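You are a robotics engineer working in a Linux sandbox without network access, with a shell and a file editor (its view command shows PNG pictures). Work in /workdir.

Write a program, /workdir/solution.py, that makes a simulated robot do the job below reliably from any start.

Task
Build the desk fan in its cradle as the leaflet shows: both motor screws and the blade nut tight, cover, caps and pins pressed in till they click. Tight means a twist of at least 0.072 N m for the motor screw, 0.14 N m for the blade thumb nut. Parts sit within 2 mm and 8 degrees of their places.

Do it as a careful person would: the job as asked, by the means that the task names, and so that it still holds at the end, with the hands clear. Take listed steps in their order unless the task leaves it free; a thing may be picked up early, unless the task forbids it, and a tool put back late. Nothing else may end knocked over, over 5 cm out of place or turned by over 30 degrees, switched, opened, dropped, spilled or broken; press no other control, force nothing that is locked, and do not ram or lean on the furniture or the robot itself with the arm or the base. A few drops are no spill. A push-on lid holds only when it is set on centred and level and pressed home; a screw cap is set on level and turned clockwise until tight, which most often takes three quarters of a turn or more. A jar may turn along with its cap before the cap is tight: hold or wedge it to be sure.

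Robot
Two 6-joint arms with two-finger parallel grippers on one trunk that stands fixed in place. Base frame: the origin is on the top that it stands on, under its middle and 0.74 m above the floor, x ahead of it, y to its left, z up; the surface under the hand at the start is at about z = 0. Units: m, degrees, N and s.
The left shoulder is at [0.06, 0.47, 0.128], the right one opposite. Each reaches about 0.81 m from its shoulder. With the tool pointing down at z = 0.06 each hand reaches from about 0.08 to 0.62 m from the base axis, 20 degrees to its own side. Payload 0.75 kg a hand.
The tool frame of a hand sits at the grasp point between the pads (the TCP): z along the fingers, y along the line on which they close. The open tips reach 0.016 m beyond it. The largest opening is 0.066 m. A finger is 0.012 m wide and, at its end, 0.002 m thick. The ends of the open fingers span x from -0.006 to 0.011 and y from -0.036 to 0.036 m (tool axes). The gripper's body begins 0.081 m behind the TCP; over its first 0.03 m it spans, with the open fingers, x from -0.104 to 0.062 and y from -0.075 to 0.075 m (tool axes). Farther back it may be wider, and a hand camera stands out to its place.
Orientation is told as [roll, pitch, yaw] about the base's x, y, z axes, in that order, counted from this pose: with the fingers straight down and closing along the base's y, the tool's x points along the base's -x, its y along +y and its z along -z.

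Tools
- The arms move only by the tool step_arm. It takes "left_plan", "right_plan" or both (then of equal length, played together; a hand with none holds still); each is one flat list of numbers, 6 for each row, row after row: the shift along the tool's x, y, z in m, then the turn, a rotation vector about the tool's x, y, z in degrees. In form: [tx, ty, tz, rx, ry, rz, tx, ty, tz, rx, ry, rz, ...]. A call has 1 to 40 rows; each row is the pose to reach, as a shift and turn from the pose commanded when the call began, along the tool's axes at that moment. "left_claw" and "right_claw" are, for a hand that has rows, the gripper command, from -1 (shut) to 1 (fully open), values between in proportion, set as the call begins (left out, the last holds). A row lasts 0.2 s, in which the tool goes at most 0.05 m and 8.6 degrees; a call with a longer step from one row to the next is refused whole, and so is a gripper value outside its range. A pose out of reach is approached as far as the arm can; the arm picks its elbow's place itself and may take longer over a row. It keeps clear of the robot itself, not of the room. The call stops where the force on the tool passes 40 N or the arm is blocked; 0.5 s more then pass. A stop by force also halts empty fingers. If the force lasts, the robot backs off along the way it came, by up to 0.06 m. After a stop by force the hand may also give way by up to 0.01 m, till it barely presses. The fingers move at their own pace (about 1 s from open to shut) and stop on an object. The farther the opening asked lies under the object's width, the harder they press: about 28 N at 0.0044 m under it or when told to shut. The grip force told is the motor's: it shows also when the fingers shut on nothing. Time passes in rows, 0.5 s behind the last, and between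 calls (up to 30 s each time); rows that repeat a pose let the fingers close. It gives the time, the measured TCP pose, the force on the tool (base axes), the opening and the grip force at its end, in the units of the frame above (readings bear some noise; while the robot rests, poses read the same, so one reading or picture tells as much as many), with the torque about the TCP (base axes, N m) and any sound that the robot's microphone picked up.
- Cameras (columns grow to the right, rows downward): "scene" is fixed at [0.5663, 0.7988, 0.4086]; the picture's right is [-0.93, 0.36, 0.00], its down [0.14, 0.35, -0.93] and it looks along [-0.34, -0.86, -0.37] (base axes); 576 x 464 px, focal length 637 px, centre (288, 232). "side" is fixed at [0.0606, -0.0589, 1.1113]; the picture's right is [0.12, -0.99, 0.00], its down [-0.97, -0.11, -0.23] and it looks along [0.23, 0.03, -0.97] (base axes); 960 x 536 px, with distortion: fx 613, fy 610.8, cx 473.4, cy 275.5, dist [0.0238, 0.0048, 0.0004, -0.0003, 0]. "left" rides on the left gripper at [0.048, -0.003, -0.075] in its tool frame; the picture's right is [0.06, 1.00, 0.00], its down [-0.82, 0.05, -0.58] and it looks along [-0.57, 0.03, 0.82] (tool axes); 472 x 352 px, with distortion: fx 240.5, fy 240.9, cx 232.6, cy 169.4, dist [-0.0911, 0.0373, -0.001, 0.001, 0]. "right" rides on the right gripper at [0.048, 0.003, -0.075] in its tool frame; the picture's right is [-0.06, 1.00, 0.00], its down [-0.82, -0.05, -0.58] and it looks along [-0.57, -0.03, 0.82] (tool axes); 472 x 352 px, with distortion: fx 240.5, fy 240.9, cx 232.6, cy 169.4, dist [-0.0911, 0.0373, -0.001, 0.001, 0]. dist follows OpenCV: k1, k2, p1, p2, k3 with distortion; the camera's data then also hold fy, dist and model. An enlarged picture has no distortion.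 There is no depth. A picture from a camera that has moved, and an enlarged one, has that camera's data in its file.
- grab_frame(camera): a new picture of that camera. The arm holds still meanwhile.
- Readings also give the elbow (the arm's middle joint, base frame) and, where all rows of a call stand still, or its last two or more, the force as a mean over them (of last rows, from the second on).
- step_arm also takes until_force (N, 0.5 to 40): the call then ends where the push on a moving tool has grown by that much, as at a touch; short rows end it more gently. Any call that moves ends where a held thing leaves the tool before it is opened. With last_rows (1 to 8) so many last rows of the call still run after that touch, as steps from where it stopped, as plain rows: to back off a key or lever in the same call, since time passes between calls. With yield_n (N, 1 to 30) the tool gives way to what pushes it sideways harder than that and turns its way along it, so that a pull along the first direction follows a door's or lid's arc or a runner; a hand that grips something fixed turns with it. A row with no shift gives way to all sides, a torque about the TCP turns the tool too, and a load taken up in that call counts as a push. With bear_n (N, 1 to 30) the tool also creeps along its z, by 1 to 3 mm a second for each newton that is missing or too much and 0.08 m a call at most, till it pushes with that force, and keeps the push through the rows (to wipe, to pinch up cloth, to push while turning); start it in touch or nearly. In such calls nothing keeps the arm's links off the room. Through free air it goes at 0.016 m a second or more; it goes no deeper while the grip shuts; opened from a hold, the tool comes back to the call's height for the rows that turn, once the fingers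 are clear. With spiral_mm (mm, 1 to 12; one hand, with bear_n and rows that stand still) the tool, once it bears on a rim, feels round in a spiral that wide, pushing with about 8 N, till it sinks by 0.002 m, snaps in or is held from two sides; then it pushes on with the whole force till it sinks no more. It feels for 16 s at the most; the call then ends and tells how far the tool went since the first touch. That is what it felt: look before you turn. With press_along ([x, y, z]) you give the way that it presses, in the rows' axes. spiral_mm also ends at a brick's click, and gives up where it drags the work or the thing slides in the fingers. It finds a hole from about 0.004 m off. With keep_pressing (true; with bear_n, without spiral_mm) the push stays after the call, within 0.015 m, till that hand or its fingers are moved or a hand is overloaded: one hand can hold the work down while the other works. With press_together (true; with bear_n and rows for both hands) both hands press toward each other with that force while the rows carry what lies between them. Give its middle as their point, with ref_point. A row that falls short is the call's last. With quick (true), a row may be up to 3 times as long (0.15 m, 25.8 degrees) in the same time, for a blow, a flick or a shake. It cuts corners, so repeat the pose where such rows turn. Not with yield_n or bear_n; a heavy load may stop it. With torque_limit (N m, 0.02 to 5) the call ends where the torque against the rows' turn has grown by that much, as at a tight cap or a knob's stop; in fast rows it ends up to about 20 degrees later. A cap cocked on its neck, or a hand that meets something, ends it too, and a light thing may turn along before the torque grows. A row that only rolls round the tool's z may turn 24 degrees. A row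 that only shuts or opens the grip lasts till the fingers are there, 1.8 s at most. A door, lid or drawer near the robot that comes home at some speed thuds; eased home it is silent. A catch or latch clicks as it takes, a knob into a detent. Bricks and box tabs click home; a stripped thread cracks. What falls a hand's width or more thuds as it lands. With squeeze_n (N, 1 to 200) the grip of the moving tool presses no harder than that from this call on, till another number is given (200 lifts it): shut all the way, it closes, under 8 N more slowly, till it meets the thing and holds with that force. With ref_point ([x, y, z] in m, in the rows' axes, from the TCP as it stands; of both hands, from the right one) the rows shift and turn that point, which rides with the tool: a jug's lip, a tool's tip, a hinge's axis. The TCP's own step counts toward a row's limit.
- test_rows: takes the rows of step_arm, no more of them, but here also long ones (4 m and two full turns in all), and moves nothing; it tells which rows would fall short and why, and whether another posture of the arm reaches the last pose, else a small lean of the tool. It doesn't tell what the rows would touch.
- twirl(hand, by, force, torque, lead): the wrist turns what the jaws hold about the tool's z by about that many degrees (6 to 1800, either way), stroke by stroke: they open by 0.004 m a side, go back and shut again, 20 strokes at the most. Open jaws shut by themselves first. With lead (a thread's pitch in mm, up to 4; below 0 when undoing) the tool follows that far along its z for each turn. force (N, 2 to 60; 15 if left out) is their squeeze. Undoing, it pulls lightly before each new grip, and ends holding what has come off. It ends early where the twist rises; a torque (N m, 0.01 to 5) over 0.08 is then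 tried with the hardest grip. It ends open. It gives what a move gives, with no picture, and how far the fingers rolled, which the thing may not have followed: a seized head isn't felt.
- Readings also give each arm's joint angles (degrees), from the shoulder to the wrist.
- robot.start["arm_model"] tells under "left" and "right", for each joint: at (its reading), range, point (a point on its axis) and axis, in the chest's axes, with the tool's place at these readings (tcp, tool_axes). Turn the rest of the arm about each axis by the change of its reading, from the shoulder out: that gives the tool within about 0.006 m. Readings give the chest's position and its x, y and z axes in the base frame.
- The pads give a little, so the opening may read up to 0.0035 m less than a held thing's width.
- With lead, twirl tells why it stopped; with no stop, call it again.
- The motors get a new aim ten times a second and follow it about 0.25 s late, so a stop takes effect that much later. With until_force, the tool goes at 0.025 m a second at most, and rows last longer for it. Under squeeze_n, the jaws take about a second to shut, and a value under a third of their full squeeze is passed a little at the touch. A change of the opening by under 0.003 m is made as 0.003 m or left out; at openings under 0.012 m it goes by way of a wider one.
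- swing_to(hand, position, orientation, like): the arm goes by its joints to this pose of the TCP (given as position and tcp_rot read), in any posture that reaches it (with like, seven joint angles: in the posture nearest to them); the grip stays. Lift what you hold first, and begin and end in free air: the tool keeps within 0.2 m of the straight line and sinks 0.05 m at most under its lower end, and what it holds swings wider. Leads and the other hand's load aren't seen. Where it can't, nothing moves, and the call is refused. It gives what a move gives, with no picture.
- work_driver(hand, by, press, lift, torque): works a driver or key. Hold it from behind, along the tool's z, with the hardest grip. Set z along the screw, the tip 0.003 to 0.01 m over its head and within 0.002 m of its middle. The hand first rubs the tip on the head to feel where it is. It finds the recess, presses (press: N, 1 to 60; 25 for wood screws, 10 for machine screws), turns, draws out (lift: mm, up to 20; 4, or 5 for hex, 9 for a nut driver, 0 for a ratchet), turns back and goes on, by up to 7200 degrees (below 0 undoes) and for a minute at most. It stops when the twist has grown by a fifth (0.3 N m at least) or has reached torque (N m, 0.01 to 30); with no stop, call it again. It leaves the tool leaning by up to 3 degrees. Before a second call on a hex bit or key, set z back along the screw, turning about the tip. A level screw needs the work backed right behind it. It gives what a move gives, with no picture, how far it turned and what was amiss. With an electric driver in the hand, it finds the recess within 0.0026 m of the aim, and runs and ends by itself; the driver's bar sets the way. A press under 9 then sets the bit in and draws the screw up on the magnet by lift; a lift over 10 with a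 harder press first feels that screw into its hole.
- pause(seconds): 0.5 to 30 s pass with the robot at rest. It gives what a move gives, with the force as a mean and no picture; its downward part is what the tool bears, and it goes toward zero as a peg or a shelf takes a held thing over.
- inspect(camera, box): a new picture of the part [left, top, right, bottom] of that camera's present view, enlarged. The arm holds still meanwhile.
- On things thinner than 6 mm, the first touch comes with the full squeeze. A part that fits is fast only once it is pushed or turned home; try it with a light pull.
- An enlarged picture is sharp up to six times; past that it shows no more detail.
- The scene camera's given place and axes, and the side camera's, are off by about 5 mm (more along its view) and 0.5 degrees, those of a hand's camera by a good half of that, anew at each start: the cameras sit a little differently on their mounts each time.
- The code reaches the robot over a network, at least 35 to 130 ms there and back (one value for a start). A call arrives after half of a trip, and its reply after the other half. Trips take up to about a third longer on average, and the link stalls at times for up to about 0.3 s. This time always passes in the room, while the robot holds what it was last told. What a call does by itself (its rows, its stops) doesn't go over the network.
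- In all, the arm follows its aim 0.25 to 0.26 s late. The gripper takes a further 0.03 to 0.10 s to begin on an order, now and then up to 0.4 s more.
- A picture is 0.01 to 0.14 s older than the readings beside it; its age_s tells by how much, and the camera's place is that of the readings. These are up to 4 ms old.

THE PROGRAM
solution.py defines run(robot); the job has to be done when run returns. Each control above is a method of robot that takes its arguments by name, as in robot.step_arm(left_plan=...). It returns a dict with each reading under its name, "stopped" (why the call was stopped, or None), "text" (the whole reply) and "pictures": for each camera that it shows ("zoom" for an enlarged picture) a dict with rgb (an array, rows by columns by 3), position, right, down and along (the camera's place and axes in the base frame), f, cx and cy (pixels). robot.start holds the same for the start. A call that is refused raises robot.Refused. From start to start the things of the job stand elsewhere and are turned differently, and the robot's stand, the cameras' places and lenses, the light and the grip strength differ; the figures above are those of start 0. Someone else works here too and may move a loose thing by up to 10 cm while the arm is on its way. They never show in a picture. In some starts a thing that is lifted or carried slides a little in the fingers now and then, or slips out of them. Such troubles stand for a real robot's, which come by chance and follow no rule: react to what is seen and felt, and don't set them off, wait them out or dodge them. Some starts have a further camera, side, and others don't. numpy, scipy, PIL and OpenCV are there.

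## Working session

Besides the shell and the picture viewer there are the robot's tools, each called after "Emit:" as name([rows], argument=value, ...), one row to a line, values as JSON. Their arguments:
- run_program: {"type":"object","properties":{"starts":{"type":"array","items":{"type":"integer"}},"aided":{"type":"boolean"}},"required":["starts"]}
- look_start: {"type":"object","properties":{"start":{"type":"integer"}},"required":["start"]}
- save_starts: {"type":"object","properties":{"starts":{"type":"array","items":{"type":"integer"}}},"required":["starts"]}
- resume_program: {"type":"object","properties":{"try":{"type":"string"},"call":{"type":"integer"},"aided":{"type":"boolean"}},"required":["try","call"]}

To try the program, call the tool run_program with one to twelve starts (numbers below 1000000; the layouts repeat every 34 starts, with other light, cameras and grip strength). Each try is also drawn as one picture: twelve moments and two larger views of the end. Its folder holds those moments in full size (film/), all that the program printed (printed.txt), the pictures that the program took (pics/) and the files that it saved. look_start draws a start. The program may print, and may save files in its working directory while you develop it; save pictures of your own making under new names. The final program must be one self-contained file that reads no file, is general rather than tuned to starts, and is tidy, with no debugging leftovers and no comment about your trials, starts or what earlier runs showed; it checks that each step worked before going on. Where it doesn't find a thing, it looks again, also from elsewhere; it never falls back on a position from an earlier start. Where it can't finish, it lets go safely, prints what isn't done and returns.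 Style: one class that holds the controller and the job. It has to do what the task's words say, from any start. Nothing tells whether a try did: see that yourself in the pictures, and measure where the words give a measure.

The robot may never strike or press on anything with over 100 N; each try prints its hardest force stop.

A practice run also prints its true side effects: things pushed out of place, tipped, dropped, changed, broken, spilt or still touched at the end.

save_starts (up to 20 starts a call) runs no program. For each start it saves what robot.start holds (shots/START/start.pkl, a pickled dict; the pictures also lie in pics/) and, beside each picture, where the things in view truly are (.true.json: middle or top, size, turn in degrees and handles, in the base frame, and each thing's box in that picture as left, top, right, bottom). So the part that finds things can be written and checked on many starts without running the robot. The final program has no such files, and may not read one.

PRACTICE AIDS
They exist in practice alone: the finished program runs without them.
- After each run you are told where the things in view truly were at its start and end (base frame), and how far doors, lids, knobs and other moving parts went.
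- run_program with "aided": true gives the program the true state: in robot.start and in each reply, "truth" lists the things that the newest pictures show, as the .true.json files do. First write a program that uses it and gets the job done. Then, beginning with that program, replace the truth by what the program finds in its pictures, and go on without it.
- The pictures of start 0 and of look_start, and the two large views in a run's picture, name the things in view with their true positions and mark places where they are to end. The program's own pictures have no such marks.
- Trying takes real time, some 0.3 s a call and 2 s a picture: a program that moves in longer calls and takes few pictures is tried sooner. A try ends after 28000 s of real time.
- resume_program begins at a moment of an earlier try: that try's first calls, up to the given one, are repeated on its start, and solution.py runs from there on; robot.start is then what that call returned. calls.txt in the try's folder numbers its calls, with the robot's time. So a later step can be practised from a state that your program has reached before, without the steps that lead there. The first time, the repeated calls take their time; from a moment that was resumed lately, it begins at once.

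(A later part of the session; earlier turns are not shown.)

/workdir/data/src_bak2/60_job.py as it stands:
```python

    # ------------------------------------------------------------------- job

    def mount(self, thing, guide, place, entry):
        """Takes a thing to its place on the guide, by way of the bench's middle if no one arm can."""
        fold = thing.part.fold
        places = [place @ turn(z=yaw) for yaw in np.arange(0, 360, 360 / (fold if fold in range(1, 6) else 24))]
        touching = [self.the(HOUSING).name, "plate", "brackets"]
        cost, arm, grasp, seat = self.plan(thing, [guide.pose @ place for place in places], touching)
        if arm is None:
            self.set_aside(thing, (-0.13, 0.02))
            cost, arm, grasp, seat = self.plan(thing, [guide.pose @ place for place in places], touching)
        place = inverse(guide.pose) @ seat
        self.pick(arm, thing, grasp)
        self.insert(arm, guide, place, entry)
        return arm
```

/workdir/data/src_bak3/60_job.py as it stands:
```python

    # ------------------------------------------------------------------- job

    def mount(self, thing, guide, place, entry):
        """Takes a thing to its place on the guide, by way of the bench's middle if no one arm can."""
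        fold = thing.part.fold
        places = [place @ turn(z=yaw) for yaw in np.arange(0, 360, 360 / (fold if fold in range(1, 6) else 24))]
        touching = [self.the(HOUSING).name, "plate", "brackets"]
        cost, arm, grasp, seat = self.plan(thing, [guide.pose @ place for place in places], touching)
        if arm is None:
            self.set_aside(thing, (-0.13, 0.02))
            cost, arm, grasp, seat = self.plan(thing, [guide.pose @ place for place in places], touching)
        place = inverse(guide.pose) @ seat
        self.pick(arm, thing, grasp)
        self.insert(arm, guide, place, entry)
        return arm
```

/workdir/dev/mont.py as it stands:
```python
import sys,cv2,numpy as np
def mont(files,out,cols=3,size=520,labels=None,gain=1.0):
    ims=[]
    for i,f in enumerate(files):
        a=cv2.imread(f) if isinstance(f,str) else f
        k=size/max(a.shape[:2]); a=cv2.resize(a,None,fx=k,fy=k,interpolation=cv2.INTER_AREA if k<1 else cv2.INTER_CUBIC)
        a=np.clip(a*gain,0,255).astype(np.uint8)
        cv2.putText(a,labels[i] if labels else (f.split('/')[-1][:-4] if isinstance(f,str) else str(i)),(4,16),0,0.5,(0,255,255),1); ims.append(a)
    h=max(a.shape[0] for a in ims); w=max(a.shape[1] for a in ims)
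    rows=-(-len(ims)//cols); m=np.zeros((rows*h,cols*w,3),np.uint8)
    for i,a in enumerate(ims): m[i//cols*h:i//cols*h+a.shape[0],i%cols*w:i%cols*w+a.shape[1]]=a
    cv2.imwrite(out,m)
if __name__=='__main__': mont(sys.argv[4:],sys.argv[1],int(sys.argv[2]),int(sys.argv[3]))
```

```bash
cd /workdir; cat src/60_job.py; cat dev/run.py
```

```text
    # ------------------------------------------------------------------- job

    def prepare(self):
        """Calibrates both arms and finds the leaflet."""
        self.park(self.right)
        self.match_readings()
        pictures = []
        for arm in self.arms:
            self.park(self.other(arm))
            self.calibrate(arm)
            self.go_and_see(arm, (0.19, 0, 0.03), 0.36, 0.15, (24, 10 * arm.side), 5)
            pictures.append(self.picture(arm))
        self.note_leaflet(pictures)

    def survey(self):
        """Finds the parts."""
        del self.things[1:]
        pictures = self.sweep(SPOTS)
        for part in (HOUSING, GUARD, COVER, ROTOR, MOTOR, BATTERY, BOARD, HUB, NUT, WHEEL):
            self.add_thing(part, self.detect(part, pictures))
        for y in (0.1, 0.06):
            self.add_thing(SCREW, shift(0.13305, y, 0.021))
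        for _ in range(4):
            self.add_thing(PIN, None)
        self.find_pins(pictures)

    def clear_up(self):
        """Takes stray pins out of the cradle and off other parts."""
        def in_the_way(pin):
            points = apply(pin.pose, np.linspace((0, 0, 0), (0, 0, 0.03), 6)) * (1, 1, 0)
            if self.gaps(points, blocks=HOUSING.blocks).min() < 8 * MM:
                return True
            parts = [self.blocks[thing.name] for thing in self.things if thing.part is not PIN and thing.pose is not None]
            return self.gaps(points, blocks=np.vstack(parts)).min() < 0 and bool(self.picks(pin, True))

        def clear(pin):
            if in_the_way(pin):
                self.set_aside(pin, holes)
            if in_the_way(pin):
                raise Trouble("a push pin is still in the way")

        holes = [shift(0.058 * a, 0.029 + 0.058 * b, 0.05) @ turn(z=yaw) for a, b in CORNERS[2:] for yaw in range(0, 360, 30)]
        if any(pin.pose is None for pin in self.all_of(PIN)):
            self.find_pins(self.sweep([(0.02, 0.06), (0.02, -0.06)]))
        for pin in self.all_of(PIN):
            if pin.pose is not None:
                self.persist(pin, clear, pin)

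    def mount(self, thing, guide, spots, entry, proud):
        """Takes a thing to one of the spots (mm) on the guide and checks that it sits there."""
        fold = thing.part.fold
        yaws = np.arange(0, 360, 360 / (fold if fold in range(1, 6) else 18))
        seats = [guide.pose @ shift(*np.array(spot) * MM) @ turn(z=yaw) for spot in spots for yaw in yaws]
        fan = [other.name for other in self.things if other.fitted and other.part is not PIN]
        before = guide.pose
        way = self.fetch(thing, seats, fan + ["plate", "brackets"])
        place = inverse(before) @ way.seat
        self.insert(way.arm, guide, place, entry, proud)
        return way.arm, place

    def sits(self, arm, thing, guide, place, proud):
        """Checks that a thing that was let go is at its place, or at most that far (mm) above."""
        if not self.locate(arm, thing, 4, True):
            arm = self.look_at(thing, True)
            if arm is None:
                raise Trouble(f"the {thing.part.name} isn't seen at its place")
        if guide.part is not None:
            self.locate(arm, guide, 2)
        x, y, z = apply(inverse(guide.pose @ place), self.middle(thing)) / MM - thing.part.model.middle / MM
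        loose = thing.part is SCREW
        if np.hypot(x, y) > 3 + loose or z > proud + 1 + 2 * loose or tilt(thing.pose) > (22 if loose else 4):
            raise Trouble(f"the {thing.part.name} doesn't sit at its place")
        if thing.part in (HOUSING, MOTOR):
            self.note_thing(thing, lying(*thing.pose[:2, 3], heading(thing.pose), (guide.pose @ place)[2, 3]))
        elif not loose:
            self.note_thing(thing, guide.pose @ place)

    def fit_in(self, thing, guide, spots, entry, proud, top=None, deeper=0.0):
        """Puts a thing in its place. With a top (mm), it is then pressed there till it snaps in, that much deeper."""
        since = len(self.heard)
        arm, place = self.mount(thing, guide, spots, entry, proud)
        self.let_go(arm)
        if top is None:
            self.sits(arm, thing, guide, place, proud)
        else:
            self.note_thing(thing, guide.pose @ place)
            if not self.sounded("snap", since) and not self.thumb(arm, thing, top, since):
                raise Trouble(f"the {thing.part.name} doesn't snap in")
            self.note_thing(thing, raised(thing.pose, -deeper * MM))
        thing.fitted = True

    def put(self, thing, *arguments, **options):
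        self.persist(thing, self.fit_in, thing, *arguments, **options)

    def hold_down(self, arm):
        """Presses shut fingers on the floor of the battery bay, so that the driver's magnet can't lift the fan."""
        spot = apply(self.the(HOUSING).pose, (0.008, -0.05, 0.042))
        outward = lying(*spot[:2], np.degrees(np.arctan2(*(spot - arm.base[:3, 3])[1::-1])), spot[2])
        goal = outward @ turn(y=-28) @ turn(z=-150) @ DOWN @ shift(*-FINGER_ENDS)
        self.set_claw(arm, 0)
        self.travel(arm, goal @ shift(z=-0.03), rest=1)
        self.glide(arm, goal, 0.005, rest=2)
        list(self.press(arm, goal, FINGER_ENDS, (3, 5)))

    def drive_screw(self, arm, screw):
        """Sets the driver's bit in the screw and presses, which runs it, till its clutch clicks."""
        load, motor = arm.load, self.the(MOTOR)
        hole = min((apply(motor.pose, (x, 0, 0.0305)) for x in (0.026, -0.026)), key=lambda hole: norm(hole - self.middle(screw)))
        yaw = np.degrees(np.arctan2(*(hole - arm.base[:3, 3])[1::-1]))

        def goal(height):
            head = apply(screw.pose, (0, 0, 0.017)) if tilt(screw.pose) > 6 and height > 0 else hole
            return lying(*head[:2], yaw, hole[2] + height * MM) @ inverse(load.pose)

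        self.travel(arm, goal(25), rest=3)
        for attempt in range(5):
            self.check_load(arm)
            if attempt:
                self.locate(arm, screw, 4, True)
            nudge = shift(*apply(turn(z=137.5 * attempt), (MM * np.sqrt(attempt), 0, 0)))
            self.glide(arm, nudge @ goal(4), 0.005, rest=2)
            self.settle(arm, nudge @ goal(3), 0.4, load.pose[:3, 3], 1)
            self.glide(arm, raised(nudge @ goal(3), -6 * MM), 0.003, rest=2, push=self.pushing(arm, hole, 2), learn=False)
            since, heights = len(self.heard), []
            for height in self.press(arm, nudge @ goal(-3), load.pose[:3, 3], np.linspace(9, 17, 12), 4):
                heights.append(height)
                if self.sounded("click", since) or height < -9.5 or len(heights) > 5 and heights[-5] - height < 0.7:
                    break
            self.check_load(arm)
            self.relax(arm)
            start = self.tool(arm)
            self.glide(arm, raised(start, 0.014), 0.002, rest=1, learn=False)
            self.glide(arm, raised(start, 0.034), 0.006, rest=2)
            if self.sounded("click", since) and -9.5 < height < -3:
                self.note_thing(screw, shift(*hole - (0, 0, 0.022)))
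                screw.tight = True
                return
        raise Trouble("a motor screw doesn't come tight")

    def drive_screws(self):
        driver, (arm, helper) = self.the(DRIVER), self.arms
        self.pick(arm, driver, self.grasps(driver, False)[0])
        arm.load.home = lying(*apply(arm.load.home, (0, 0, 0.066))[:2], 0, driver.pose[2, 3])
        self.glide(arm, shift(-0.02) @ self.tool(arm), 0.005, rest=1)
        self.hold_down(helper)
        for screw in self.all_of(SCREW):
            if not screw.tight:
                self.drive_screw(arm, screw)
        self.relax(helper)
        self.glide(helper, self.tool(helper) @ shift(z=-0.035), learn=False)
        self.park(helper)
        self.put_down(arm, arm.load.home, arm.load.hold)

    def find_shaft(self):
        """Where the motor's shaft stands in the housing (mm)."""
        housing, motor = self.the(HOUSING), self.the(MOTOR)
        arm = self.look_at(motor)
        if arm is None or not self.locate(arm, housing, 2):
            raise Trouble("the motor isn't seen in the housing")
        return apply(inverse(housing.pose), apply(motor.pose, (0, 0, 0.025)))[:2] / MM

    def screw_nut(self):
        """Sets the nut on the shaft and turns it down, stroke by stroke, till it is tight."""
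        nut, housing, shaft = self.the(NUT), self.the(HOUSING), self.shaft
        fan = [thing.name for thing in self.things if thing.fitted]
        seats = [housing.pose @ shift(*shaft * MM, 0.0451) @ turn(z=yaw) for yaw in range(0, 360, 30)]
        way = self.fetch(nut, seats, fan)
        arm, wound = way.arm, np.degrees(posture(way.arm.base, way.seat @ way.grasp.pose)[5]) + 145
        self.insert(arm, housing, inverse(housing.pose) @ way.seat @ turn(z=wound), 4, 2.5)
        axis, ends = self.tool(arm) @ arm.load.pose, FINGER_ENDS * (0, 0, 1)
        self.note_thing(nut, axis)
        arm.load = None
        for stroke in range(12):
            list(self.press(arm, self.tool(arm), ends, (2,), 1))
            try:
                self.roll(arm, 145 - np.degrees(self.angles(arm)[5]), sink=MM, torque_limit=0.1)
            except Trouble as stop:
                if "torque" in str(stop) and stroke > 3 and self.tighten(arm):
                    break
            self.set_claw(arm, 0.036)
            self.roll(arm, -145 - np.degrees(self.angles(arm)[5]))
            goal = lying(*axis[:2, 3], heading(self.tool(arm) @ DOWN), housing.pose[2, 3] + 0.0441) @ DOWN @ shift(*-ends)
            self.settle(arm, goal, 0.7, ends, 1.5, 5)
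            self.set_claw(arm, 0)
            if not 0.02 < arm.width < 0.028:
                raise Trouble("the blade nut isn't on the shaft")
        else:
            raise Trouble("the blade nut doesn't come tight")
        self.relax(arm)
        self.set_claw(arm, 0.038)
        self.glide(arm, raised(self.tool(arm), 0.03), 0.006, rest=2)
        self.note_thing(nut, housing.pose @ shift(*shaft * MM, 0.0401) @ turn(z=heading(self.tool(arm))))
        nut.fitted = True

    def tighten(self, arm):
        """Turns the nut on slowly; tells whether the wrist's spring then bears well over the twist that is asked."""
        for _ in range(20):
            if np.degrees(self.angles(arm)[5]) > 158:
                break
            if self.roll(arm, 2, 2, 1) > 1.6:
                return True
        return False

    def set_screws(self):
        for screw, x in zip(self.all_of(SCREW), (26, -26)):
            self.put(screw, self.the(MOTOR), [(x, 0, 13)], 8.4, 2.5)

    def set_rotor(self):
        self.shaft = self.persist(None, self.find_shaft)
        self.put(self.the(ROTOR), self.the(HOUSING), [(*self.shaft, 30.1)], 19, 3)

    def set_pins(self):
        guard, holes = self.the(GUARD), [(58.2 * a, 58.2 * b, 4) for a, b in CORNERS]
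        for pin in self.all_of(PIN):
            self.put(pin, guard, holes, 15, 6, top=32, deeper=8)
            holes.remove(min(holes, key=lambda hole: norm(apply(guard.pose, np.array(hole) * MM) - pin.pose[:3, 3])))

    def steps(self):
        """The steps of the job by name, in their order."""
        the, put = self.the, self.put
        return {
            "finding the cradle": lambda: self.persist(None, self.prepare),
            "finding the parts": lambda: self.persist(None, self.survey),
            "clearing the cradle": lambda: self.persist(None, self.clear_up),
            "housing": lambda: put(the(HOUSING), BENCH_TOP, [(0, 0, 8)], 16.2, 3),
            "motor": lambda: put(the(MOTOR), the(HOUSING), [(0, 29, 3)], 12.1, 3),
            "setting the motor screws": self.set_screws,
            "tightening the motor screws": lambda: self.persist(None, self.drive_screws),
            "rotor": self.set_rotor,
            "blade nut": lambda: self.persist(the(NUT), self.screw_nut),
            "battery": lambda: put(the(BATTERY), the(HOUSING), [(-30.5, -72, 38.5)], 7, 3),
            "speed board": lambda: put(the(BOARD), the(HOUSING), [(38, -72, 42)], 5, 2.5),
            "battery cover": lambda: put(the(COVER), the(HOUSING), [(0, -70.5, 41)], 13, 2.4, top=19),
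            "speed wheel cap": lambda: put(the(WHEEL), the(HOUSING), [(38, -72, 61.5)], 10, 5.5, top=13),
            "front guard": lambda: put(the(GUARD), the(HOUSING), [(0, 29, 41)], 6, 3),
            "push pins": self.set_pins,
            "hub cap": lambda: put(the(HUB), the(GUARD), [(0, 0, 25)], 3, 3.5, top=11),
        }

    def build(self):
        """Does the job; where it can't finish, lets go and tells what isn't done."""
        steps = self.steps()
        try:
            for name in list(steps):
                steps[name]()
                del steps[name]
            print("The fan is built.")
        except Trouble as trouble:
            print(f"Not done ({trouble}): {', '.join(steps)}.")
            with contextlib.suppress(Trouble):
                self.recover()
        for arm in self.arms:
            with contextlib.suppress(Trouble):
                self.park(arm)


def run(robot):
    FanBuilder(robot).build()
"""development runner: builds the program from src/, logs, checkpoints"""
import sys,os,glob,pickle,traceback,time
sys.path.insert(0,'/workdir/dev')
SRC=''.join(open(f).read() for f in sorted(glob.glob('/workdir/src/*.py')))
open('fan_built.py','w').write(SRC) if os.getcwd().startswith('/workdir/runs') else None
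import linecache; linecache.cache['fan']=(len(SRC),None,SRC.splitlines(True),'fan')
exec(compile(SRC,'fan','exec'),globals())
np.set_printoptions(precision=2,suppress=True,linewidth=160)
RUN=os.path.basename(os.getcwd()); START=int(RUN.split('start')[-1].split('_')[0]) if 'start' in RUN else None
LOG=open('log.txt','w',buffering=1) if START is not None else sys.stdout
T0=time.time()
class Spy:
    def __init__(s,robot): s.r=robot; s.n=0; s.start=robot.start; s.Refused=robot.Refused; s.clock=robot.start.get('clock',0); s.truth=robot.start.get('truth')
    def __getattr__(s,k):
        f=getattr(s.r,k)
        def g(**a):
            out=f(**a); s.n+=1; s.clock=out.get('clock',s.clock)
            if out.get('truth') is not None: s.truth=out['truth']
            if out.get('stopped'): log('STOPPED',k,out['stopped'])
            for l in out.get('text','').split('\n'):
                if 'sound' in l or 'heard' in l or 'short' in l: log('TEXT',l)
            return out
        return g
SPY=None
def log(*a): print(f'[{SPY.n if SPY else 0} {SPY.clock if SPY else 0:.0f}s {time.time()-T0:.0f}r]',*a,file=LOG)
def checkpoint(b,name):
    b.note(b.robot.pause(seconds=.5))
    d={k:v for k,v in b.__dict__.items() if k!='robot'}
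    pickle.dump((SPY.n,d),open(f'/workdir/ck/{START}_{name}.pkl','wb')); log('CHECKPOINT',name,SPY.n); print('ck',name,RUN,SPY.n)
def begin(robot,name=None):
    global SPY
    SPY=Spy(robot)
    if name is None: return FanBuilder(SPY)
    b=FanBuilder.__new__(FanBuilder); SPY.n,d=pickle.load(open(f'/workdir/ck/{START}_{name}.pkl','rb')); b.__dict__.update(d); b.robot=SPY; b.note(robot.start); return b
def guarded(fn):
    def run(robot):
        try: fn(robot)
        except Exception:
            t=traceback.format_exc(); log(t); print('\n'.join(l for l in t.split('\n') if not set(l)<=set(' ^~'))[-700:])
    return run
# ---- parts survive pickling by name; pictures and fits are recorded
PARTS={v.name:v for v in list(globals().values()) if isinstance(v,SimpleNamespace) and hasattr(v,'closings')}
MODELS={**{n:p.model for n,p in PARTS.items()},'cradle':CRADLE,'whirl':WHIRL}
class Pk(pickle.Pickler):
    def persistent_id(s,o):
        if isinstance(o,SimpleNamespace):
            if hasattr(o,'closings'): return ('p',o.name)
            if hasattr(o,'relief'): return ('m',next(n for n,m in MODELS.items() if m is o))
class Un(pickle.Unpickler):
    def persistent_load(s,k): return PARTS.get(k[1]) if k[0]=='p' else MODELS.get(k[1])
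def dump(o,f):
    with open(f,'wb') as h: Pk(h).dump(o)
def load(f): return Un(open(f,'rb')).load()
def checkpoint(b,name):
    b.note(b.robot.pause(seconds=.5))
    dump((SPY.n,{k:v for k,v in b.__dict__.items() if k!='robot'}),f'/workdir/ck/{START}_{name}.pkl'); log('CHECKPOINT',name,SPY.n); print('ck',name,RUN,SPY.n)
def begin(robot,name=None):
    global SPY
    SPY=Spy(robot); record()
    if name is None: return FanBuilder(SPY)
    b=FanBuilder.__new__(FanBuilder); SPY.n,d=load(f'/workdir/ck/{START}_{name}.pkl'); b.heard=[]; b.__dict__.update(d); [a.__dict__.setdefault('adrift',False) for a in b.arms]; b.robot=SPY; b.note(robot.start); b.note_stands(); return b
def P6(X): return step_of(X)/UNITS
def mname(m): return next((n for n,x in MODELS.items() if x is m),'?')
RECENT=[]
def flush(keep=0):
    while len(RECENT)>keep:
        p=RECENT.pop(0); q=SimpleNamespace(**p.__dict__); q.image=cv2.imencode('.jpg',np.clip(p.image+.5,0,255).astype(np.uint8),[1,97,cv2.IMWRITE_JPEG_SAMPLING_FACTOR,cv2.IMWRITE_JPEG_SAMPLING_FACTOR_444])[1]; q.slopes=None
        dump(q,f'p/{p.n:04d}.pkl')
def record():
    os.makedirs('p',exist_ok=True); snap,fit=FanBuilder.snap,FanBuilder.fit
    def snap2(s,*a,**k):
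        p=snap(s,*a,**k); p.n=SPY.n; p.fits={}; RECENT.append(p); flush(30); return p
    def fit2(s,model,pictures,guess,slack,reach,screens=(),prior=None,**k):
        r=fit(s,model,pictures,guess,slack,reach,screens,prior,**k); n=mname(model)
        for p in pictures:
            if hasattr(p,'fits') and (n not in p.fits or r.merit>p.fits[n][0].merit): p.fits[n]=(r,list(screens),guess if prior is None else prior)
        return r
    FanBuilder.snap,FanBuilder.fit=snap2,fit2
def trace(name,show):
    f=getattr(FanBuilder,name)
    def g(s,*a,**k):
        r=f(s,*a,**k); log(name,*show(s,r,*a,**k)); return r
    setattr(FanBuilder,name,g)
def lastfit(part):
    r=RECENT[-1].fits.get(part.name); return (f'share {r[0].share:.2f} ex {r[0].exact:.2f} n {r[0].count:.0f} moved',P6(inverse(r[2])@r[0].pose)) if r else ('nofit',)
def guarded(fn):
    def run(robot):
        try: fn(robot)
        except Exception:
            t=traceback.format_exc(); log(t); print('\n'.join(l for l in t.split('\n') if not set(l)<=set(' ^~'))[-700:])
        flush()
    return run
def things_from_truth(b):
    from truths import truth
    K=dict(housing=HOUSING,eared=MOTOR,screw=SCREW,rotor=ROTOR,nut=NUT,pack=BATTERY,board=BOARD,cover=COVER,wheel=WHEEL,guard=GUARD,pin=PIN,hub=HUB); b.things=b.things[:1]
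    for t in truth(START)[0]:
        P=next((p for k,p in K.items() if k in t['name'] and 'driver' not in t['name']),None)
        if P is PIN: b.add_thing(P,lying(*t['w'][:2],t['yaw'],t['w'][2])@turn(y=80)@shift(z=-.016))
        elif P: b.add_thing(P,lying(*t['w'][:2],t['yaw']+180*(P is ROTOR),.021*(P is SCREW)))
TK={'housing':('housing',23.5),'motor':('eared',23),'motor screw':('motor screw',8.5),'rotor':('rotor',5),'blade nut':('nut',7),'battery':('pack',9),'speed board':('board',14),'battery cover':('cover',9.5),'speed wheel cap':('wheel',6.5),'front guard':('guard',14),'push pin':('pin',16),'hub cap':('hub',5.5)}
def err(part,pose):
    if not SPY.truth or part.name not in TK: return ()
    k,z=TK[part.name]; m=apply(pose,(0,0,z*MM))/MM; c=[np.array(t[1]) for t in T(k)]
    return ('ERR',np.round(m-min(c,key=lambda c:norm(c-m)),1)) if c else ()
def traces():
    trace('locate',lambda s,r,arm,t,*a,**k:(t.name,r,*lastfit(t.part),*err(t.part,t.pose)))
    trace('check_load',lambda s,r,arm,*a,**k:(arm.load.part.name,'w',arm.width,*lastfit(arm.load.part),*err(arm.load.part,s.tool(arm)@arm.load.pose)))
    trace('settle',lambda s,r,*a,**k:(f'{r:.2f}',))
    trace('examine',lambda s,r,m,*a,**k:(m/MM,'->',None) if r is None else (m/MM,'->',apply(r,PIN.model.middle)/MM,f'tilt {tilt(r):.0f}',*lastfit(PIN)[:1]))
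    trace('lower',lambda s,r,arm,seat,*a:(f'{r:.1f}','off',P6(inverse(seat)@s.tool(arm)@arm.load.pose),'xy',((s.tool(arm)@arm.load.pose)[:2,3]-seat[:2,3])/MM))
    J=open('joints.txt','w',buffering=1); drive=FanBuilder.drive
    def drive2(s,arm,path,push=0.0,rest=0,learn=True,**k):
        a=s.angles(arm); drive(s,arm,path,push,rest,learn,**k)
        print(SPY.n,arm.name,sys._getframe(2).f_code.co_name,len(path),int(np.any(push)),*np.round(np.degrees(np.r_[a,path[-1],s.angles(arm),s.told_angles(arm,arm.aim)+arm.zeros]),3),file=J)
    FanBuilder.drive=drive2
    trace('thumb',lambda s,r,arm,t,*a,**k:(t.name,r))
    trace('detect',lambda s,r,p,*a,**k:(p.name,None if r is None else P6(r)))
    trace('roll',lambda s,r,arm,a,*x,**k:(f'{a:.0f} trail {r:.2f} j6 {np.degrees(arm.read[5]):.1f}',s.reply[arm.name+'_wrist_torque'],arm.width))
    trace('anchor',lambda s,r,arm:(arm.name,arm.adrift,np.degrees(arm.read-s.told_angles(arm,arm.aim)),s.reply[arm.name+'_wrist_torque']))
    trace('tighten',lambda s,r,*a,**k:(r,))
    enter('pick',lambda s,arm,t,g:(t.name,arm.name,'rough' if g.rough else '',f'lean {180-tilt(t.pose@g.pose):.0f} at',P6(t.pose)[:3]))
    enter('insert',lambda s,arm,g,p,*a:(arm.load.part.name,P6(g.pose@p)))
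    enter('set_aside',lambda s,t,*a,**k:(t.name,))
    enter('find',lambda s,t,*a,**k:(t.name,))
    enter('recover',lambda s:())
    press=FanBuilder.press
    def press2(s,*a,**k):
        hs=[]
        try:
            for h in press(s,*a,**k): hs.append(round(float(h),1)); yield h
        finally: log('press',hs)
    FanBuilder.press=press2
    init=Trouble.__init__
    def init2(s,*a): log('TROUBLE',*a); init(s,*a)
    Trouble.__init__=init2
def enter(name,show):
    f=getattr(FanBuilder,name)
    def g(s,*a,**k):
        log('>>',name,*show(s,*a,**k)); return f(s,*a,**k)
    setattr(FanBuilder,name,g)
KEYS='cal survey clear housing motor screws tight rotor nut battery board cover wheel guard pins hub'.split()
class Abort(Exception): pass
def job(robot,after=None,until='hub',limit=2,prep=None):
    b=begin(robot,after); traces(); cks=[]; count=[0]; rec=FanBuilder.recover
    def rec2(s):
        count[0]+=1
        if count[0]>limit: raise Abort()
        return rec(s)
    FanBuilder.recover=rec2
    if prep: prep(b)
    try:
        for key,(name,step) in list(zip(KEYS,b.steps().items()))[KEYS.index(after)+1 if after else 0:KEYS.index(until)+1]:
            log('=====',name); step()
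            b.note(b.robot.pause(seconds=.5)); dump((SPY.n,{k:v for k,v in b.__dict__.items() if k!='robot'}),f'/workdir/ck/{START}_{key}.pkl')
            log('CHECKPOINT',key,SPY.n); cks.append(f'{key}:{SPY.n}')
            open('/workdir/ck/index.txt','a').write(f'{START} {key} {RUN} {SPY.n}\n')
        if until=='hub':
            for arm in b.arms: b.park(arm)
    except Abort: print('ABORT')
    finally: print(RUN,'last ck',cks[-1:] )
    return b
def tr(k): return [(t['centre'],t['yaw'],t['tilt']) for t in SPY.truth or () if k in t['name']]
def claw_trace():
    f=FanBuilder.set_claw
    def g(s,arm,width,**k):
        a=s.tool(arm); f(s,arm,width,**k); log('claw',arm.name,f'{width/MM:.1f} -> {arm.width/MM:.1f} F',s.reply[arm.name+'_finger_force'],'ends',apply(a,FINGER_ENDS)/MM,'then',P6(inverse(a)@s.tool(arm))[:3])
    FanBuilder.set_claw=g
def T(k):
    """truth in the cradle frame (mm), as last seen"""
    from truths import truth
    off=truth(START)[1]
    return [(t['name'],np.round((np.array(t['centre'])-off)/MM,1).tolist(),t['yaw'],t['tilt']) for t in SPY.truth or () if k in t['name']]
def peek(b,arm,thing,*keys):
    b.picture(arm,[thing.pose[:3,3]],45); log('PEEK',thing.name,P6(thing.pose),*[T(k) for k in keys])
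```

```bash
cd /workdir; cat dev/lq dev/lt; grep -n "TROUBLE\|=====\|examine\|>> set_aside\|>> find" runs/065_start18/log.txt | cut -c1-190 | head -90
```

```text
#!/bin/bash
# quiet log: lq [run-prefix] [lines]
d=$(ls -d /workdir/runs/${1}* | tail -1)
grep -v "^ *[~^]*$\|locate.* True share 0.[789]\|locate.*True share 1\|check_load.*share 0.[789]\|check_load.*share 1\|settle 0\|CHECKPOINT\|detect .* \[\| roll \|press \[-\?0...\?\]\|anchor.*False\|STOPPED\|heard" $d/log.txt | tail -${2:-150} | cut -c1-130
#!/bin/bash
# lt RUN pattern before after : log lines round a pattern
grep -v "^ *[~^]*$\|CHECKPOINT\|anchor.*False\|STOPPED\| roll " /workdir/runs/$1/log.txt | sed 's/ [0-9]*r\]/]/; s/  */ /g; s/\[ /[/g' | grep -m${5:-9} -B${3:-8} -A${4:-3} "$2" | cut -c1-${W:-150}
1:[0 0s 0r] ===== finding the cradle
3:[95 247s 79r] ===== finding the parts
14:[216 383s 293r] examine [ 0.76 12.06 13.18] -> [-0.35 12.33 13.  ] tilt 80 share 0.99 ex 0.90 n 147 moved
15:[220 392s 298r] examine [ 167.72 -120.11    1.57] -> [ 166.01 -121.72    5.  ] tilt 80 share 0.92 ex 0.70 n 140 moved
16:[224 400s 303r] examine [ 187.35 -318.79    4.41] -> [ 186.88 -319.22    5.  ] tilt 80 share 0.90 ex 0.67 n 142 moved
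17:[229 415s 310r] examine [77.39 53.42  6.06] -> None
18:[233 424s 315r] examine [170.4  208.6   -2.57] -> None
19:[238 434s 320r] examine [  19.11 -292.29   11.31] -> None
20:[242 443s 324r] examine [-76.94 -58.38   9.98] -> None
21:[246 451s 329r] examine [-207.86 -149.69   11.21] -> None
22:[250 466s 340r] examine [-8.7  21.98 29.78] -> [-0.67 12.74 13.  ] tilt 80 share 0.97 ex 0.90 n 143 moved
24:[251 469s 341r] ===== clearing the cradle
25:[267 512s 390r] examine [-76.37 -83.32  11.55] -> None
26:[271 522s 397r] examine [224.2   11.49  -2.65] -> None
27:[275 532s 402r] examine [ 78.12 -60.7    2.89] -> None
28:[279 541s 409r] examine [ -11.44 -113.48   10.58] -> None
29:[284 551s 415r] examine [-75.63  50.69  11.18] -> None
30:[288 561s 421r] examine [77.23 60.06  6.63] -> None
31:[293 576s 430r] examine [145.15  45.46   7.25] -> None
32:[297 586s 436r] examine [-66.51 -92.07  12.32] -> None
33:[301 600s 444r] examine [142.58  29.73  12.34] -> None
34:[306 613s 451r] examine [135.67  91.78  13.61] -> None
35:[306 613s 451r] >> set_aside push pin 13
44:[329 657s 476r] >> find push pin 13
45:[333 664s 481r] examine [-140.55   43.6     6.  ] -> [-138.22   41.9     5.  ] tilt 80 share 0.95 ex 0.71 n 160 moved
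47:[334 667s 481r] ===== housing
61:[369 710s 508r] ===== motor
78:[411 763s 538r] ===== setting the motor screws
110:[468 832s 579r] ===== tightening the motor screws
134:[549 954s 647r] ===== rotor
152:[588 1007s 679r] ===== blade nut
196:[688 1149s 756r] TROUBLE stopped in row 7 (left hand): the torque grew by the amount asked; the commanded pose is now the measured one
208:[701 1165s 766r] ===== battery
209:[701 1165s 766r] >> set_aside battery 6
235:[756 1237s 795r] ===== speed board
252:[786 1275s 813r] ===== battery cover
270:[827 1335s 839r] ===== speed wheel cap
289:[861 1383s 860r] ===== front guard
305:[896 1425s 880r] ===== push pins
321:[940 1488s 913r] >> set_aside push pin 14
330:[961 1522s 931r] >> find push pin 14
331:[965 1529s 935r] examine [-139.39   44.5     6.  ] -> [-139.98   45.16    5.  ] tilt 80 share 0.94 ex 0.75 n 149 moved
362:[1040 1647s 1012r] >> find push pin 16
363:[1161 1763s 1087r] examine [  64.76 -104.82   11.8 ] -> None
364:[1165 1772s 1091r] examine [  -7.37 -106.25   11.8 ] -> None
365:[1170 1786s 1096r] examine [132.16   6.03   9.24] -> None
366:[1172 1794s 1099r] examine [-76.58  -9.96   7.97] -> None
367:[1176 1802s 1104r] examine [ 69.   -18.03  25.01] -> None
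368:[1180 1811s 1108r] examine [132.88 -64.28  13.16] -> None
369:[1185 1823s 1114r] examine [-79.34  31.54  10.4 ] -> None
370:[1191 1843s 1121r] examine [132.18  63.16   8.84] -> None
371:[1197 1860s 1127r] examine [132.23 -10.83   9.16] -> None
372:[1201 1869s 1132r] examine [  35.46 -103.59   34.69] -> None
373:[1324 2004s 1218r] examine [299.27 475.71   6.96] -> None
374:[1328 2016s 1223r] examine [-45.67 105.1    6.86] -> [-51.93 109.65   6.43] tilt 100 share 0.85 ex 0.57 n 112 moved
375:[1328 2016s 1223r] >> set_aside push pin 16
376:[1328 2016s 1224r] TROUBLE the fingers can't get at the push pin
378:[1328 2016s 1224r] >> find push pin 16
379:[1333 2035s 1231r] examine [-51.93 109.65   6.  ] -> None
380:[1342 2073s 1264r] examine [-81.49  53.95  11.  ] -> None
381:[1346 2084s 1270r] examine [ 42.04 114.75  18.45] -> [ 41.86 104.46  15.03] tilt 171 share 0.81 ex 0.68 n 43 moved
382:[1346 2084s 1270r] >> set_aside push pin 16
383:[1346 2084s 1270r] TROUBLE the fingers can't get at the push pin
385:[1346 2084s 1270r] >> find push pin 16
386:[1351 2099s 1276r] examine [ 41.86 104.46   6.  ] -> None
387:[1360 2131s 1307r] examine [ 55.08 117.95  18.17] -> None
388:[1364 2141s 1311r] examine [ 72.37 123.51  13.4 ] -> None
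389:[1368 2155s 1316r] examine [117.31 114.7   15.49] -> None
390:[1375 2174s 1323r] examine [97.54  9.39  0.12] -> None
391:[1379 2182s 1327r] examine [100.32  33.96  13.82] -> None
392:[1384 2194s 1332r] examine [130.62 146.2    7.97] -> None
393:[1388 2203s 1336r] examine [137.92 119.74  18.79] -> None
394:[1393 2220s 1343r] examine [80.59 13.83 17.69] -> None
395:[1397 2232s 1348r] examine [85.07 42.76 18.49] -> None
396:[1402 2244s 1353r] examine [107.45  90.55  18.46] -> None
397:[1427 2294s 1396r] examine [137.69 -73.07  20.11] -> None
398:[1431 2305s 1401r] examine [131.94 -15.    12.36] -> None
399:[1435 2316s 1406r] examine [-82.24 -67.23   5.24] -> None
400:[1440 2331s 1412r] examine [131.55  72.97  15.24] -> None
401:[1445 2347s 1418r] examine [ 95.46 -48.11   4.89] -> None
402:[1450 2362s 1424r] examine [ 95.37 106.06   4.54] -> None
403:[1456 2379s 1430r] examine [132.34 -34.92   9.75] -> None
404:[1460 2388s 1435r] examine [ 95.05 -15.6    2.29] -> None
405:[1464 2398s 1440r] examine [-96.36   8.87   3.94] -> None
406:[1470 2420s 1447r] examine [147.2  106.36   0.71] -> None
407:[1590 2533s 1516r] examine [ -25.24 -105.77   23.15] -> None
408:[1594 2542s 1521r] examine [-75.33 -45.83  12.29] -> None
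409:[1600 2558s 1526r] examine [-20.78 105.49  22.26] -> None
410:[1605 2574s 1532r] examine [-81.61 -10.32  16.16] -> None
411:[1610 2594s 1537r] examine [73.48 63.56  8.99] -> None
```

```bash
cd /workdir; for s in 2 4; do echo == $s; grep -n "TROUBLE\|STOPPED\|>> set_aside\|>> find\|detect" runs/065_start$s/log.txt | cut -c1-170 | head -50; done
```

```text
== 2
4:[199 289s 127r] detect housing [-103.22  248.7    -0.01    0.16   -0.      5.32]
5:[199 289s 134r] detect front guard [-153.27 -228.97   -0.31    0.     -0.16   49.3 ]
6:[199 289s 156r] detect battery cover [  -4.36 -413.42    0.41    0.06   -0.2   -84.55]
7:[199 289s 163r] detect rotor [ 147.78 -312.1     0.85    0.01   -0.06   31.83]
8:[199 289s 170r] detect motor [170.36 314.19   0.24  -0.01   0.02 120.02]
9:[199 289s 176r] detect battery [ 34.13 169.69  -0.01   0.03  -0.4  161.24]
10:[199 289s 182r] detect speed board [  85.24 -144.38    0.46    0.05    0.07  152.09]
11:[199 289s 185r] detect hub cap [ 246.84 -308.21    0.27   -0.06    0.04    0.  ]
12:[199 289s 189r] detect blade nut [ 67.81 247.58   0.49  -0.06   0.02  24.83]
13:[199 289s 191r] detect speed wheel cap [ 147.38 -312.7     0.48    0.07    0.05   -0.  ]
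185:[666 1044s 743r] STOPPED step_arm stopped in row 7 (left hand): the torque grew by the amount asked; the commanded pose is now the measured one
186:[666 1044s 743r] TROUBLE stopped in row 7 (left hand): the torque grew by the amount asked; the commanded pose is now the measured one
194:[674 1053s 747r] >> set_aside battery 6
219:[740 1129s 774r] TROUBLE the battery doesn't sit at its place
221:[744 1135s 776r] >> find battery 6
242:[780 1178s 796r] TROUBLE the speed board isn't where it was
244:[780 1178s 796r] >> find speed board 7
246:[787 1182s 800r] detect speed board None
247:[807 1194s 809r] detect speed board None
248:[924 1278s 863r] detect speed board [ -13.3  -149.63    0.41   -0.16    0.06  149.11]
295:[1044 1421s 919r] TROUBLE the speed wheel cap isn't where it was
297:[1044 1421s 919r] >> find speed wheel cap 10
299:[1051 1426s 922r] detect speed wheel cap None
300:[1071 1437s 929r] detect speed wheel cap None
301:[1188 1521s 974r] detect speed wheel cap [-114.93 -481.99   -0.11    0.06   -0.03    0.  ]
303:[1305 1619s 1024r] detect speed wheel cap [-114.99 -482.01   -0.2    -0.02    0.24   -0.  ]
305:[1307 1623s 1025r] TROUBLE the speed wheel cap wasn't found
307:[1307 1623s 1025r] >> find speed wheel cap 10
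308:[1424 1713s 1071r] detect speed wheel cap [-114.8  -482.22   -0.15    0.06   -0.16    0.  ]
310:[1539 1800s 1118r] detect speed wheel cap [-114.65 -482.27   -0.19   -0.1     0.18    0.  ]
392:[1745 2085s 1267r] >> find push pin 16
398:[1885 2242s 1357r] TROUBLE something holds the right arm back
400:[1889 2247s 1358r] >> find push pin 16
== 4
4:[198 299s 141r] detect housing [-61.76 243.64   0.39   0.06  -0.17  52.12]
5:[198 299s 149r] detect front guard [   2.8  -306.29   -0.02    0.16   -0.02    3.28]
6:[198 299s 172r] detect battery cover [ 183.29 -489.34    0.68    0.35   -0.61 -109.21]
7:[198 299s 177r] detect rotor [ 187.56 -315.27    0.52   -0.2    -0.04   62.33]
8:[198 299s 184r] detect motor [-103.82   -0.36    0.34    0.08   -0.16  112.55]
9:[198 299s 191r] detect battery [114.59 295.41   0.1   -0.04  -0.09  32.65]
10:[198 299s 197r] detect speed board [-202.42 -362.26    0.42    0.08   -0.     11.38]
11:[198 299s 200r] detect hub cap [-103.3  -474.58    0.14    0.1    -0.11   -0.  ]
12:[198 299s 204r] detect blade nut [110.74 181.11   0.52   0.16   0.02   7.11]
13:[198 299s 207r] detect speed wheel cap [  -5.29 -478.93   -0.14   -0.24   -0.14    0.  ]
20:[217 373s 322r] >> set_aside push pin 16
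29:[235 403s 337r] >> find push pin 16
180:[617 926s 675r] STOPPED step_arm stopped in row 7 (left hand): the torque grew by the amount asked; the commanded pose is now the measured one
181:[617 926s 675r] TROUBLE stopped in row 7 (left hand): the torque grew by the amount asked; the commanded pose is now the measured one
301:[895 1291s 843r] TROUBLE the push pin isn't where it was
303:[895 1291s 843r] >> find push pin 14
306:[908 1329s 879r] >> set_aside push pin 14
307:[908 1329s 880r] TROUBLE the fingers can't get at the push pin
309:[908 1329s 880r] >> find push pin 14
```

```bash
cd /workdir; W=170 dev/lt 065_start2 "wheel cap wasn't found" 6 8; echo; W=170 dev/lt 065_start2 "holds the right arm" 10 8; echo; W=170 dev/lt 065_start4 "isn't where it was" 3 22; echo;  W=170 dev/lt 065_start1 "holds the left arm" 10 8
```

```text
[1051 1426s] detect speed wheel cap None
[1071 1437s] detect speed wheel cap None
[1188 1521s] detect speed wheel cap [-114.93 -481.99 -0.11 0.06 -0.03 0. ]
[1190 1524s] locate speed wheel cap 10 False share 0.54 ex 0.50 n 83 moved [0.09 -0.47 0.27 0.25 0.03 0. ] ERR [-0.9 0. -0.6]
[1305 1619s] detect speed wheel cap [-114.99 -482.01 -0.2 -0.02 0.24 -0. ]
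[1307 1623s] locate speed wheel cap 10 False share 0.51 ex 0.50 n 80 moved [0.22 -0.42 0.31 0. 0. -0. ] ERR [-1. -0. -0.7]
[1307 1623s] TROUBLE the speed wheel cap wasn't found
[1307 1623s] >> recover
[1307 1623s] >> find speed wheel cap 10
[1424 1713s] detect speed wheel cap [-114.8 -482.22 -0.15 0.06 -0.16 0. ]
[1426 1717s] locate speed wheel cap 10 False share 0.48 ex 0.47 n 80 moved [-0.09 -0.08 0.15 -0.03 -0.01 0. ] ERR [-0.8 -0.2 -0.7]
[1539 1800s] detect speed wheel cap [-114.65 -482.27 -0.19 -0.1 0.18 0. ]
[1541 1804s] locate speed wheel cap 10 True share 0.62 ex 0.54 n 92 moved [-0.04 -0.02 0.33 0.15 -0.41 -0. ] ERR [-0.7 -0.3 -0.4]
[1541 1804s] >> pick speed wheel cap 10 right lean 20 at [-114.69 -482.3 0.13]
[1544 1808s] locate speed wheel cap 10 True share 0.66 ex 0.59 n 91 moved [0.09 0.31 0.43 0.2 -0.33 -0. ] ERR [-0.7 -0. -0.3]

[1737 2074s] settle 0.47
[1743 2082s] TEXT heard: snap
[1743 2082s] press [4.2, 1.1, -0.2, -1.7, -5.6, -8.4]
[1745 2085s] thumb push pin 15 True
[1745 2085s] >> find push pin 16
[1869 2217s] examine [133.67 -80.16 21.78] -> None
[1873 2225s] examine [151.75 -119.91 4.67] -> [151.25 -122.64 7.52] tilt 65 share 0.91 ex 0.75 n 88 moved
[1873 2225s] >> pick push pin 16 right lean 20 at [157.71 -135.6 0.71]
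[1876 2233s] locate push pin 16 True share 0.85 ex 0.50 n 85 moved [0.23 0.22 0.98 1.2 0.1 -0. ] ERR [0.8 -1. 0.2]
[1878 2235s] locate push pin 16 True share 0.91 ex 0.72 n 75 moved [1.11 -0.23 1.48 -0.43 0.32 -0. ] ERR [0.3 -0.3 1.2]
[1885 2242s] TROUBLE something holds the right arm back
[1885 2242s] >> recover
[1889 2247s] >> find push pin 16
[1893 2258s] examine [151.32 -122.32 6. ] -> [151.01 -121.92 8.63] tilt 62 share 0.90 ex 0.66 n 125 moved
[1893 2258s] >> pick push pin 16 right lean 10 at [157.49 -134.52 1.18]
[1896 2267s] locate push pin 16 True share 0.95 ex 0.62 n 143 moved [-0.11 0.05 -0.55 0.71 -1.75 0. ] ERR [-0. -0.2 -0.2]
[1898 2269s] locate push pin 16 True share 0.91 ex 0.63 n 136 moved [0.03 -0.27 -0.31 -0.59 -0.49 -0. ] ERR [-0. -0.4 0.4]
[1901 2272s] settle 0.67
[1904 2276s] settle 0.38

[891 1284s] thumb push pin 13 True
[891 1284s] >> pick push pin 14 right lean 20 at [80.19 -173.87 2.22]
[895 1291s] locate push pin 14 False share 0.53 ex 0.31 n 74 moved [-0.17 0.42 0.06 1.09 0.45 0. ] ERR [59.4 158.6 0. ]
[895 1291s] TROUBLE the push pin isn't where it was
[895 1291s] >> recover
[895 1291s] >> find push pin 14
[899 1296s] examine [69.42 -185.37 6. ] -> None
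[908 1329s] examine [64.09 -121.15 2.2 ] -> [62.59 -111.35 13.85] tilt 88 share 0.80 ex 0.67 n 102 moved
[908 1329s] >> set_aside push pin 14
[908 1329s] TROUBLE the fingers can't get at the push pin
[908 1329s] >> recover
[908 1329s] >> find push pin 14
[912 1341s] examine [62.59 -111.35 6. ] -> None
[921 1373s] examine [100.57 -61.96 7.46] -> None
[926 1390s] examine [101.02 -43.39 5.4 ] -> None
[931 1406s] examine [100.88 14.45 5.71] -> None
[937 1421s] examine [-107.14 -151.28 4.86] -> None
[942 1437s] examine [-98.15 -89.27 2.11] -> None
[948 1460s] examine [80.48 -13.58 20.93] -> None
[953 1474s] examine [30.51 -127.55 4.23] -> None
[958 1490s] examine [101.79 31.28 5.41] -> None
[963 1506s] examine [-92.08 -112.46 -2.57] -> None
[967 1518s] examine [23.76 -105.7 24.04] -> None
[991 1558s] examine [132.14 -108.61 13.5 ] -> None
[995 1569s] examine [97.36 -66.66 0.2 ] -> None
[999 1580s] examine [-46.56 -105.28 12.07] -> None

[350 538s] locate motor 5 True share 0.86 ex 0.73 n 100 moved [-0.3 -0.81 0.19 0.05 0.04 -1.99] ERR [0.6 -0. 0.2]
[351 540s] ===== tightening the motor screws
[351 540s] >> pick electric driver 0 left lean 14 at [-4.5 424. 6. ]
[354 545s] locate electric driver 0 True share 0.75 ex 0.42 n 186 moved [-0.96 1.73 -0.96 0.43 0.48 -0.14]
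[356 548s] locate electric driver 0 True share 0.77 ex 0.39 n 193 moved [0.4 -0.2 0.41 -0.07 -0.15 -0.49]
[358 550s] settle 0.75
[362 554s] settle 0.82
[365 560s] check_load electric driver w 0.0417 share 0.69 ex 0.53 n 173 moved [4.27 0.24 -1.2 -0.07 -1.49 2.3 ]
[371 574s] press [-0.2, -0.3]
[373 577s] check_load electric driver w 0.0417 share 0.65 ex 0.49 n 163 moved [3.71 0.27 -0.23 -0.03 -1.33 2.01]
[377 582s] TROUBLE something holds the left arm back
[377 582s] >> recover
[384 595s] >> insert electric driver [-4.66 424.7 6.42 0. 0. 0. ]
[386 598s] check_load electric driver w 0.0417 share 0.84 ex 0.43 n 213 moved [0.38 -0.21 -3.04 -0.14 -0.19 0.61]
[388 600s] check_load electric driver w 0.0417 share 0.71 ex 0.57 n 177 moved [1.36 -0.13 -4.43 -0.18 -0.44 1.77]
[399 611s] settle 1.60
[403 620s] lower -0.0 off [0.06 0.44 -0.02 0.03 -0.17 0.16] xy [0.06 0.44]
[406 626s] >> pick electric driver 0 left lean 14 at [-4.66 424.7 6.42]
[409 628s] locate electric driver 0 True share 0.76 ex 0.46 n 184 moved [-0.35 -0.11 -1.29 0.07 -0.24 -2.33]
```

```bash
cd /workdir; cat dev/py; cat dev/off.py 2>/dev/null | head -80; ls dev; cat dev/truths.py
```

```text
#!/bin/bash
# runs python from stdin inside dev with ol imported
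cd /workdir/dev; (echo "from ol import *"; cat) > /workdir/dev/_t.py; python3 /workdir/dev/_t.py "$@"
"""offline helpers"""
import sys,pickle,numpy as np,cv2,glob
sys.path.insert(0,'/workdir/dev')
from mont import mont
import lib
def build():
    return ''.join(open(f).read() for f in sorted(glob.glob('/workdir/src/*.py')))
exec(compile(build(),'fan','exec'),globals())
np.set_printoptions(precision=3,suppress=True,linewidth=160)
B=FanBuilder.__new__(FanBuilder)
def pic(c,width=None,smooth=0.7):
    """a saved camera dict as a picture whose 'tool' frame is the base frame as read"""
    return SimpleNamespace(image=cv2.GaussianBlur(c['rgb'].astype(np.float32),(0,0),smooth),f=c['f'],centre=np.array([c['cx'],c['cy']])-0.5,from_tool=inverse(lib.camT(c)),width=width)
def overlay(p,items,scale=1,gain=1.0,crop=None,screens=()):
    im=cv2.resize(np.clip(p.image*gain,0,255).astype(np.uint8)[:,:,::-1],None,fx=scale,fy=scale,interpolation=cv2.INTER_CUBIC).copy(); al=[]
    for m,X in items:
        P,D,W=B.edges(m,X,p,screens)
        if not len(P): continue
        u,n,s=B.outline(p,X,P,D); o,c=B.match(p,u,n,W,np.maximum(0.7e-3*s,1.5)); al.append(u)
        for a,oo,cc,ss in zip(u,o,c,s):
            ok=cc>2.5 and abs(oo)<3*np.hypot(.25,.08e-3*ss)
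            cv2.circle(im,tuple(np.round(((a+.5)*scale-.5)*16).astype(int)),14,(255,0,255) if ok else (0,0,255) if cc>2.5 else (0,255,255),-1,cv2.LINE_AA,4)
    if crop is not None and al:
        u=np.vstack(al)*scale; lo=np.maximum(u.min(0)-crop,0).astype(int); hi=(u.max(0)+crop).astype(int); im=im[lo[1]:hi[1],lo[0]:hi[0]]
    return im.copy()
def refine(fn,par,free,views,reach=(1.5,1.0,0.7,0.5,0.5),slack=(30,30,30,8,8,8),sig=2.0):
    """views: list of [pictures, pose]; fits the parameters named in free together with the poses"""
    par=dict(par); p0=np.array([par[k] for k in free],float)
    for rc in reach:
        m=fn(**par); ms=[fn(**dict(par,**{k:par[k]+1e-3})) for k in free]
        H=np.eye(len(free))/sig**2; g=(p0-[par[k] for k in free])/sig**2
        for v in views:
            r=B.fit(m,v[0],v[1],slack,rc); v[1]=r.pose; v[2:]=[r]
            A=[];b=[];w=[]
            for p in v[0]:
                P,D,W=B.edges(m,v[1],p)
                if not len(P): continue
                u,n,s=B.outline(p,v[1],P,D); o,c=B.match(p,u,n,W,np.maximum(rc*1e-3*s,1.5))
                cols=[]
                from scipy.spatial import cKDTree
                for m2 in ms:
                    P2,_,_=B.edges(m2,v[1],p); d,i=cKDTree(P2).query(P)
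                    u2=B.project(p,apply(v[1],P2[i]))[0]; cols.append(np.where(d<2e-5,((u2-u)*n).sum(1)/s*1e6,0))
                for k in range(6):
                    e=np.zeros(6); e[k]=1e-6; u2=B.project(p,apply(v[1]@motion(e),P))[0]; cols.append(((u2-u)*n).sum(1)/s*1e6)
                A.append(np.array(cols).T); b.append(o/s*1e3); nz=np.hypot(.25/s*1e3,.08)
                w.append(np.clip((c-1)/4,0,1)*np.clip(1-(o/s*1e3/np.maximum(rc,4*nz))**2,0,1)**2/(3*nz)**2)
            if not A: continue
            A=np.vstack(A);b=np.concatenate(b);w=np.concatenate(w); N=A.T@(A*w[:,None]); r=A.T@(w*b); k=len(free)
            N[k:,k:]+=np.diag(1/(np.array(slack)*np.r_[1,1,1,[17.45]*3])**2)
            S=N[:k,k:]@np.linalg.inv(N[k:,k:]); H+=N[:k,:k]-S@N[k:,:k]; g=g+r[:k]-S@r[k:]
        d=np.linalg.solve(H,g)
        for k,x in zip(free,d): par[k]+=float(x)
    sd=np.sqrt(np.diag(np.linalg.inv(H)))
    print(', '.join(f'{k}={par[k]:.2f}({s:.2f})' for k,s in zip(free,sd)),'| share',[round(float(v[2].share),2) for v in views])
    return par
import inspect as _i
def defaults(fn): return {k:v.default for k,v in _i.signature(fn).parameters.items()}
def handpic(c,mount,width):
    p=pic(c,width); p.from_tool=inverse(mount); p.tool=lib.camT(c)@inverse(mount); return p
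__pycache__
_t.py
ed.py
lg
lib.py
lq
lt
mark.py
meas.py
mont.py
off.py
ol.py
plot.py
py
run.py
see.py
truths.py
import json,glob,numpy as np
def truth(S):
    out={}
    for f in glob.glob(f'/workdir/shots/{S%34}/pics/*.true.json'):
        for t in json.load(open(f))['things']: out[(t['name'],tuple(t['centre']))]=t
    T=list(out.values()); scr=[t for t in T if t['name']=='motor screw']
    if not scr: scr=[dict(centre=[.45,.055,0]),0][:1]*2
    off=np.array([scr[0]['centre'][0]-.133,max(t['centre'][1] for t in scr)-.1,0])
    if len(scr)==1 and off[1]<-.06: off[1]+=.04
    for t in T: t['w']=np.array(t['centre'])-off
    return T,off
```

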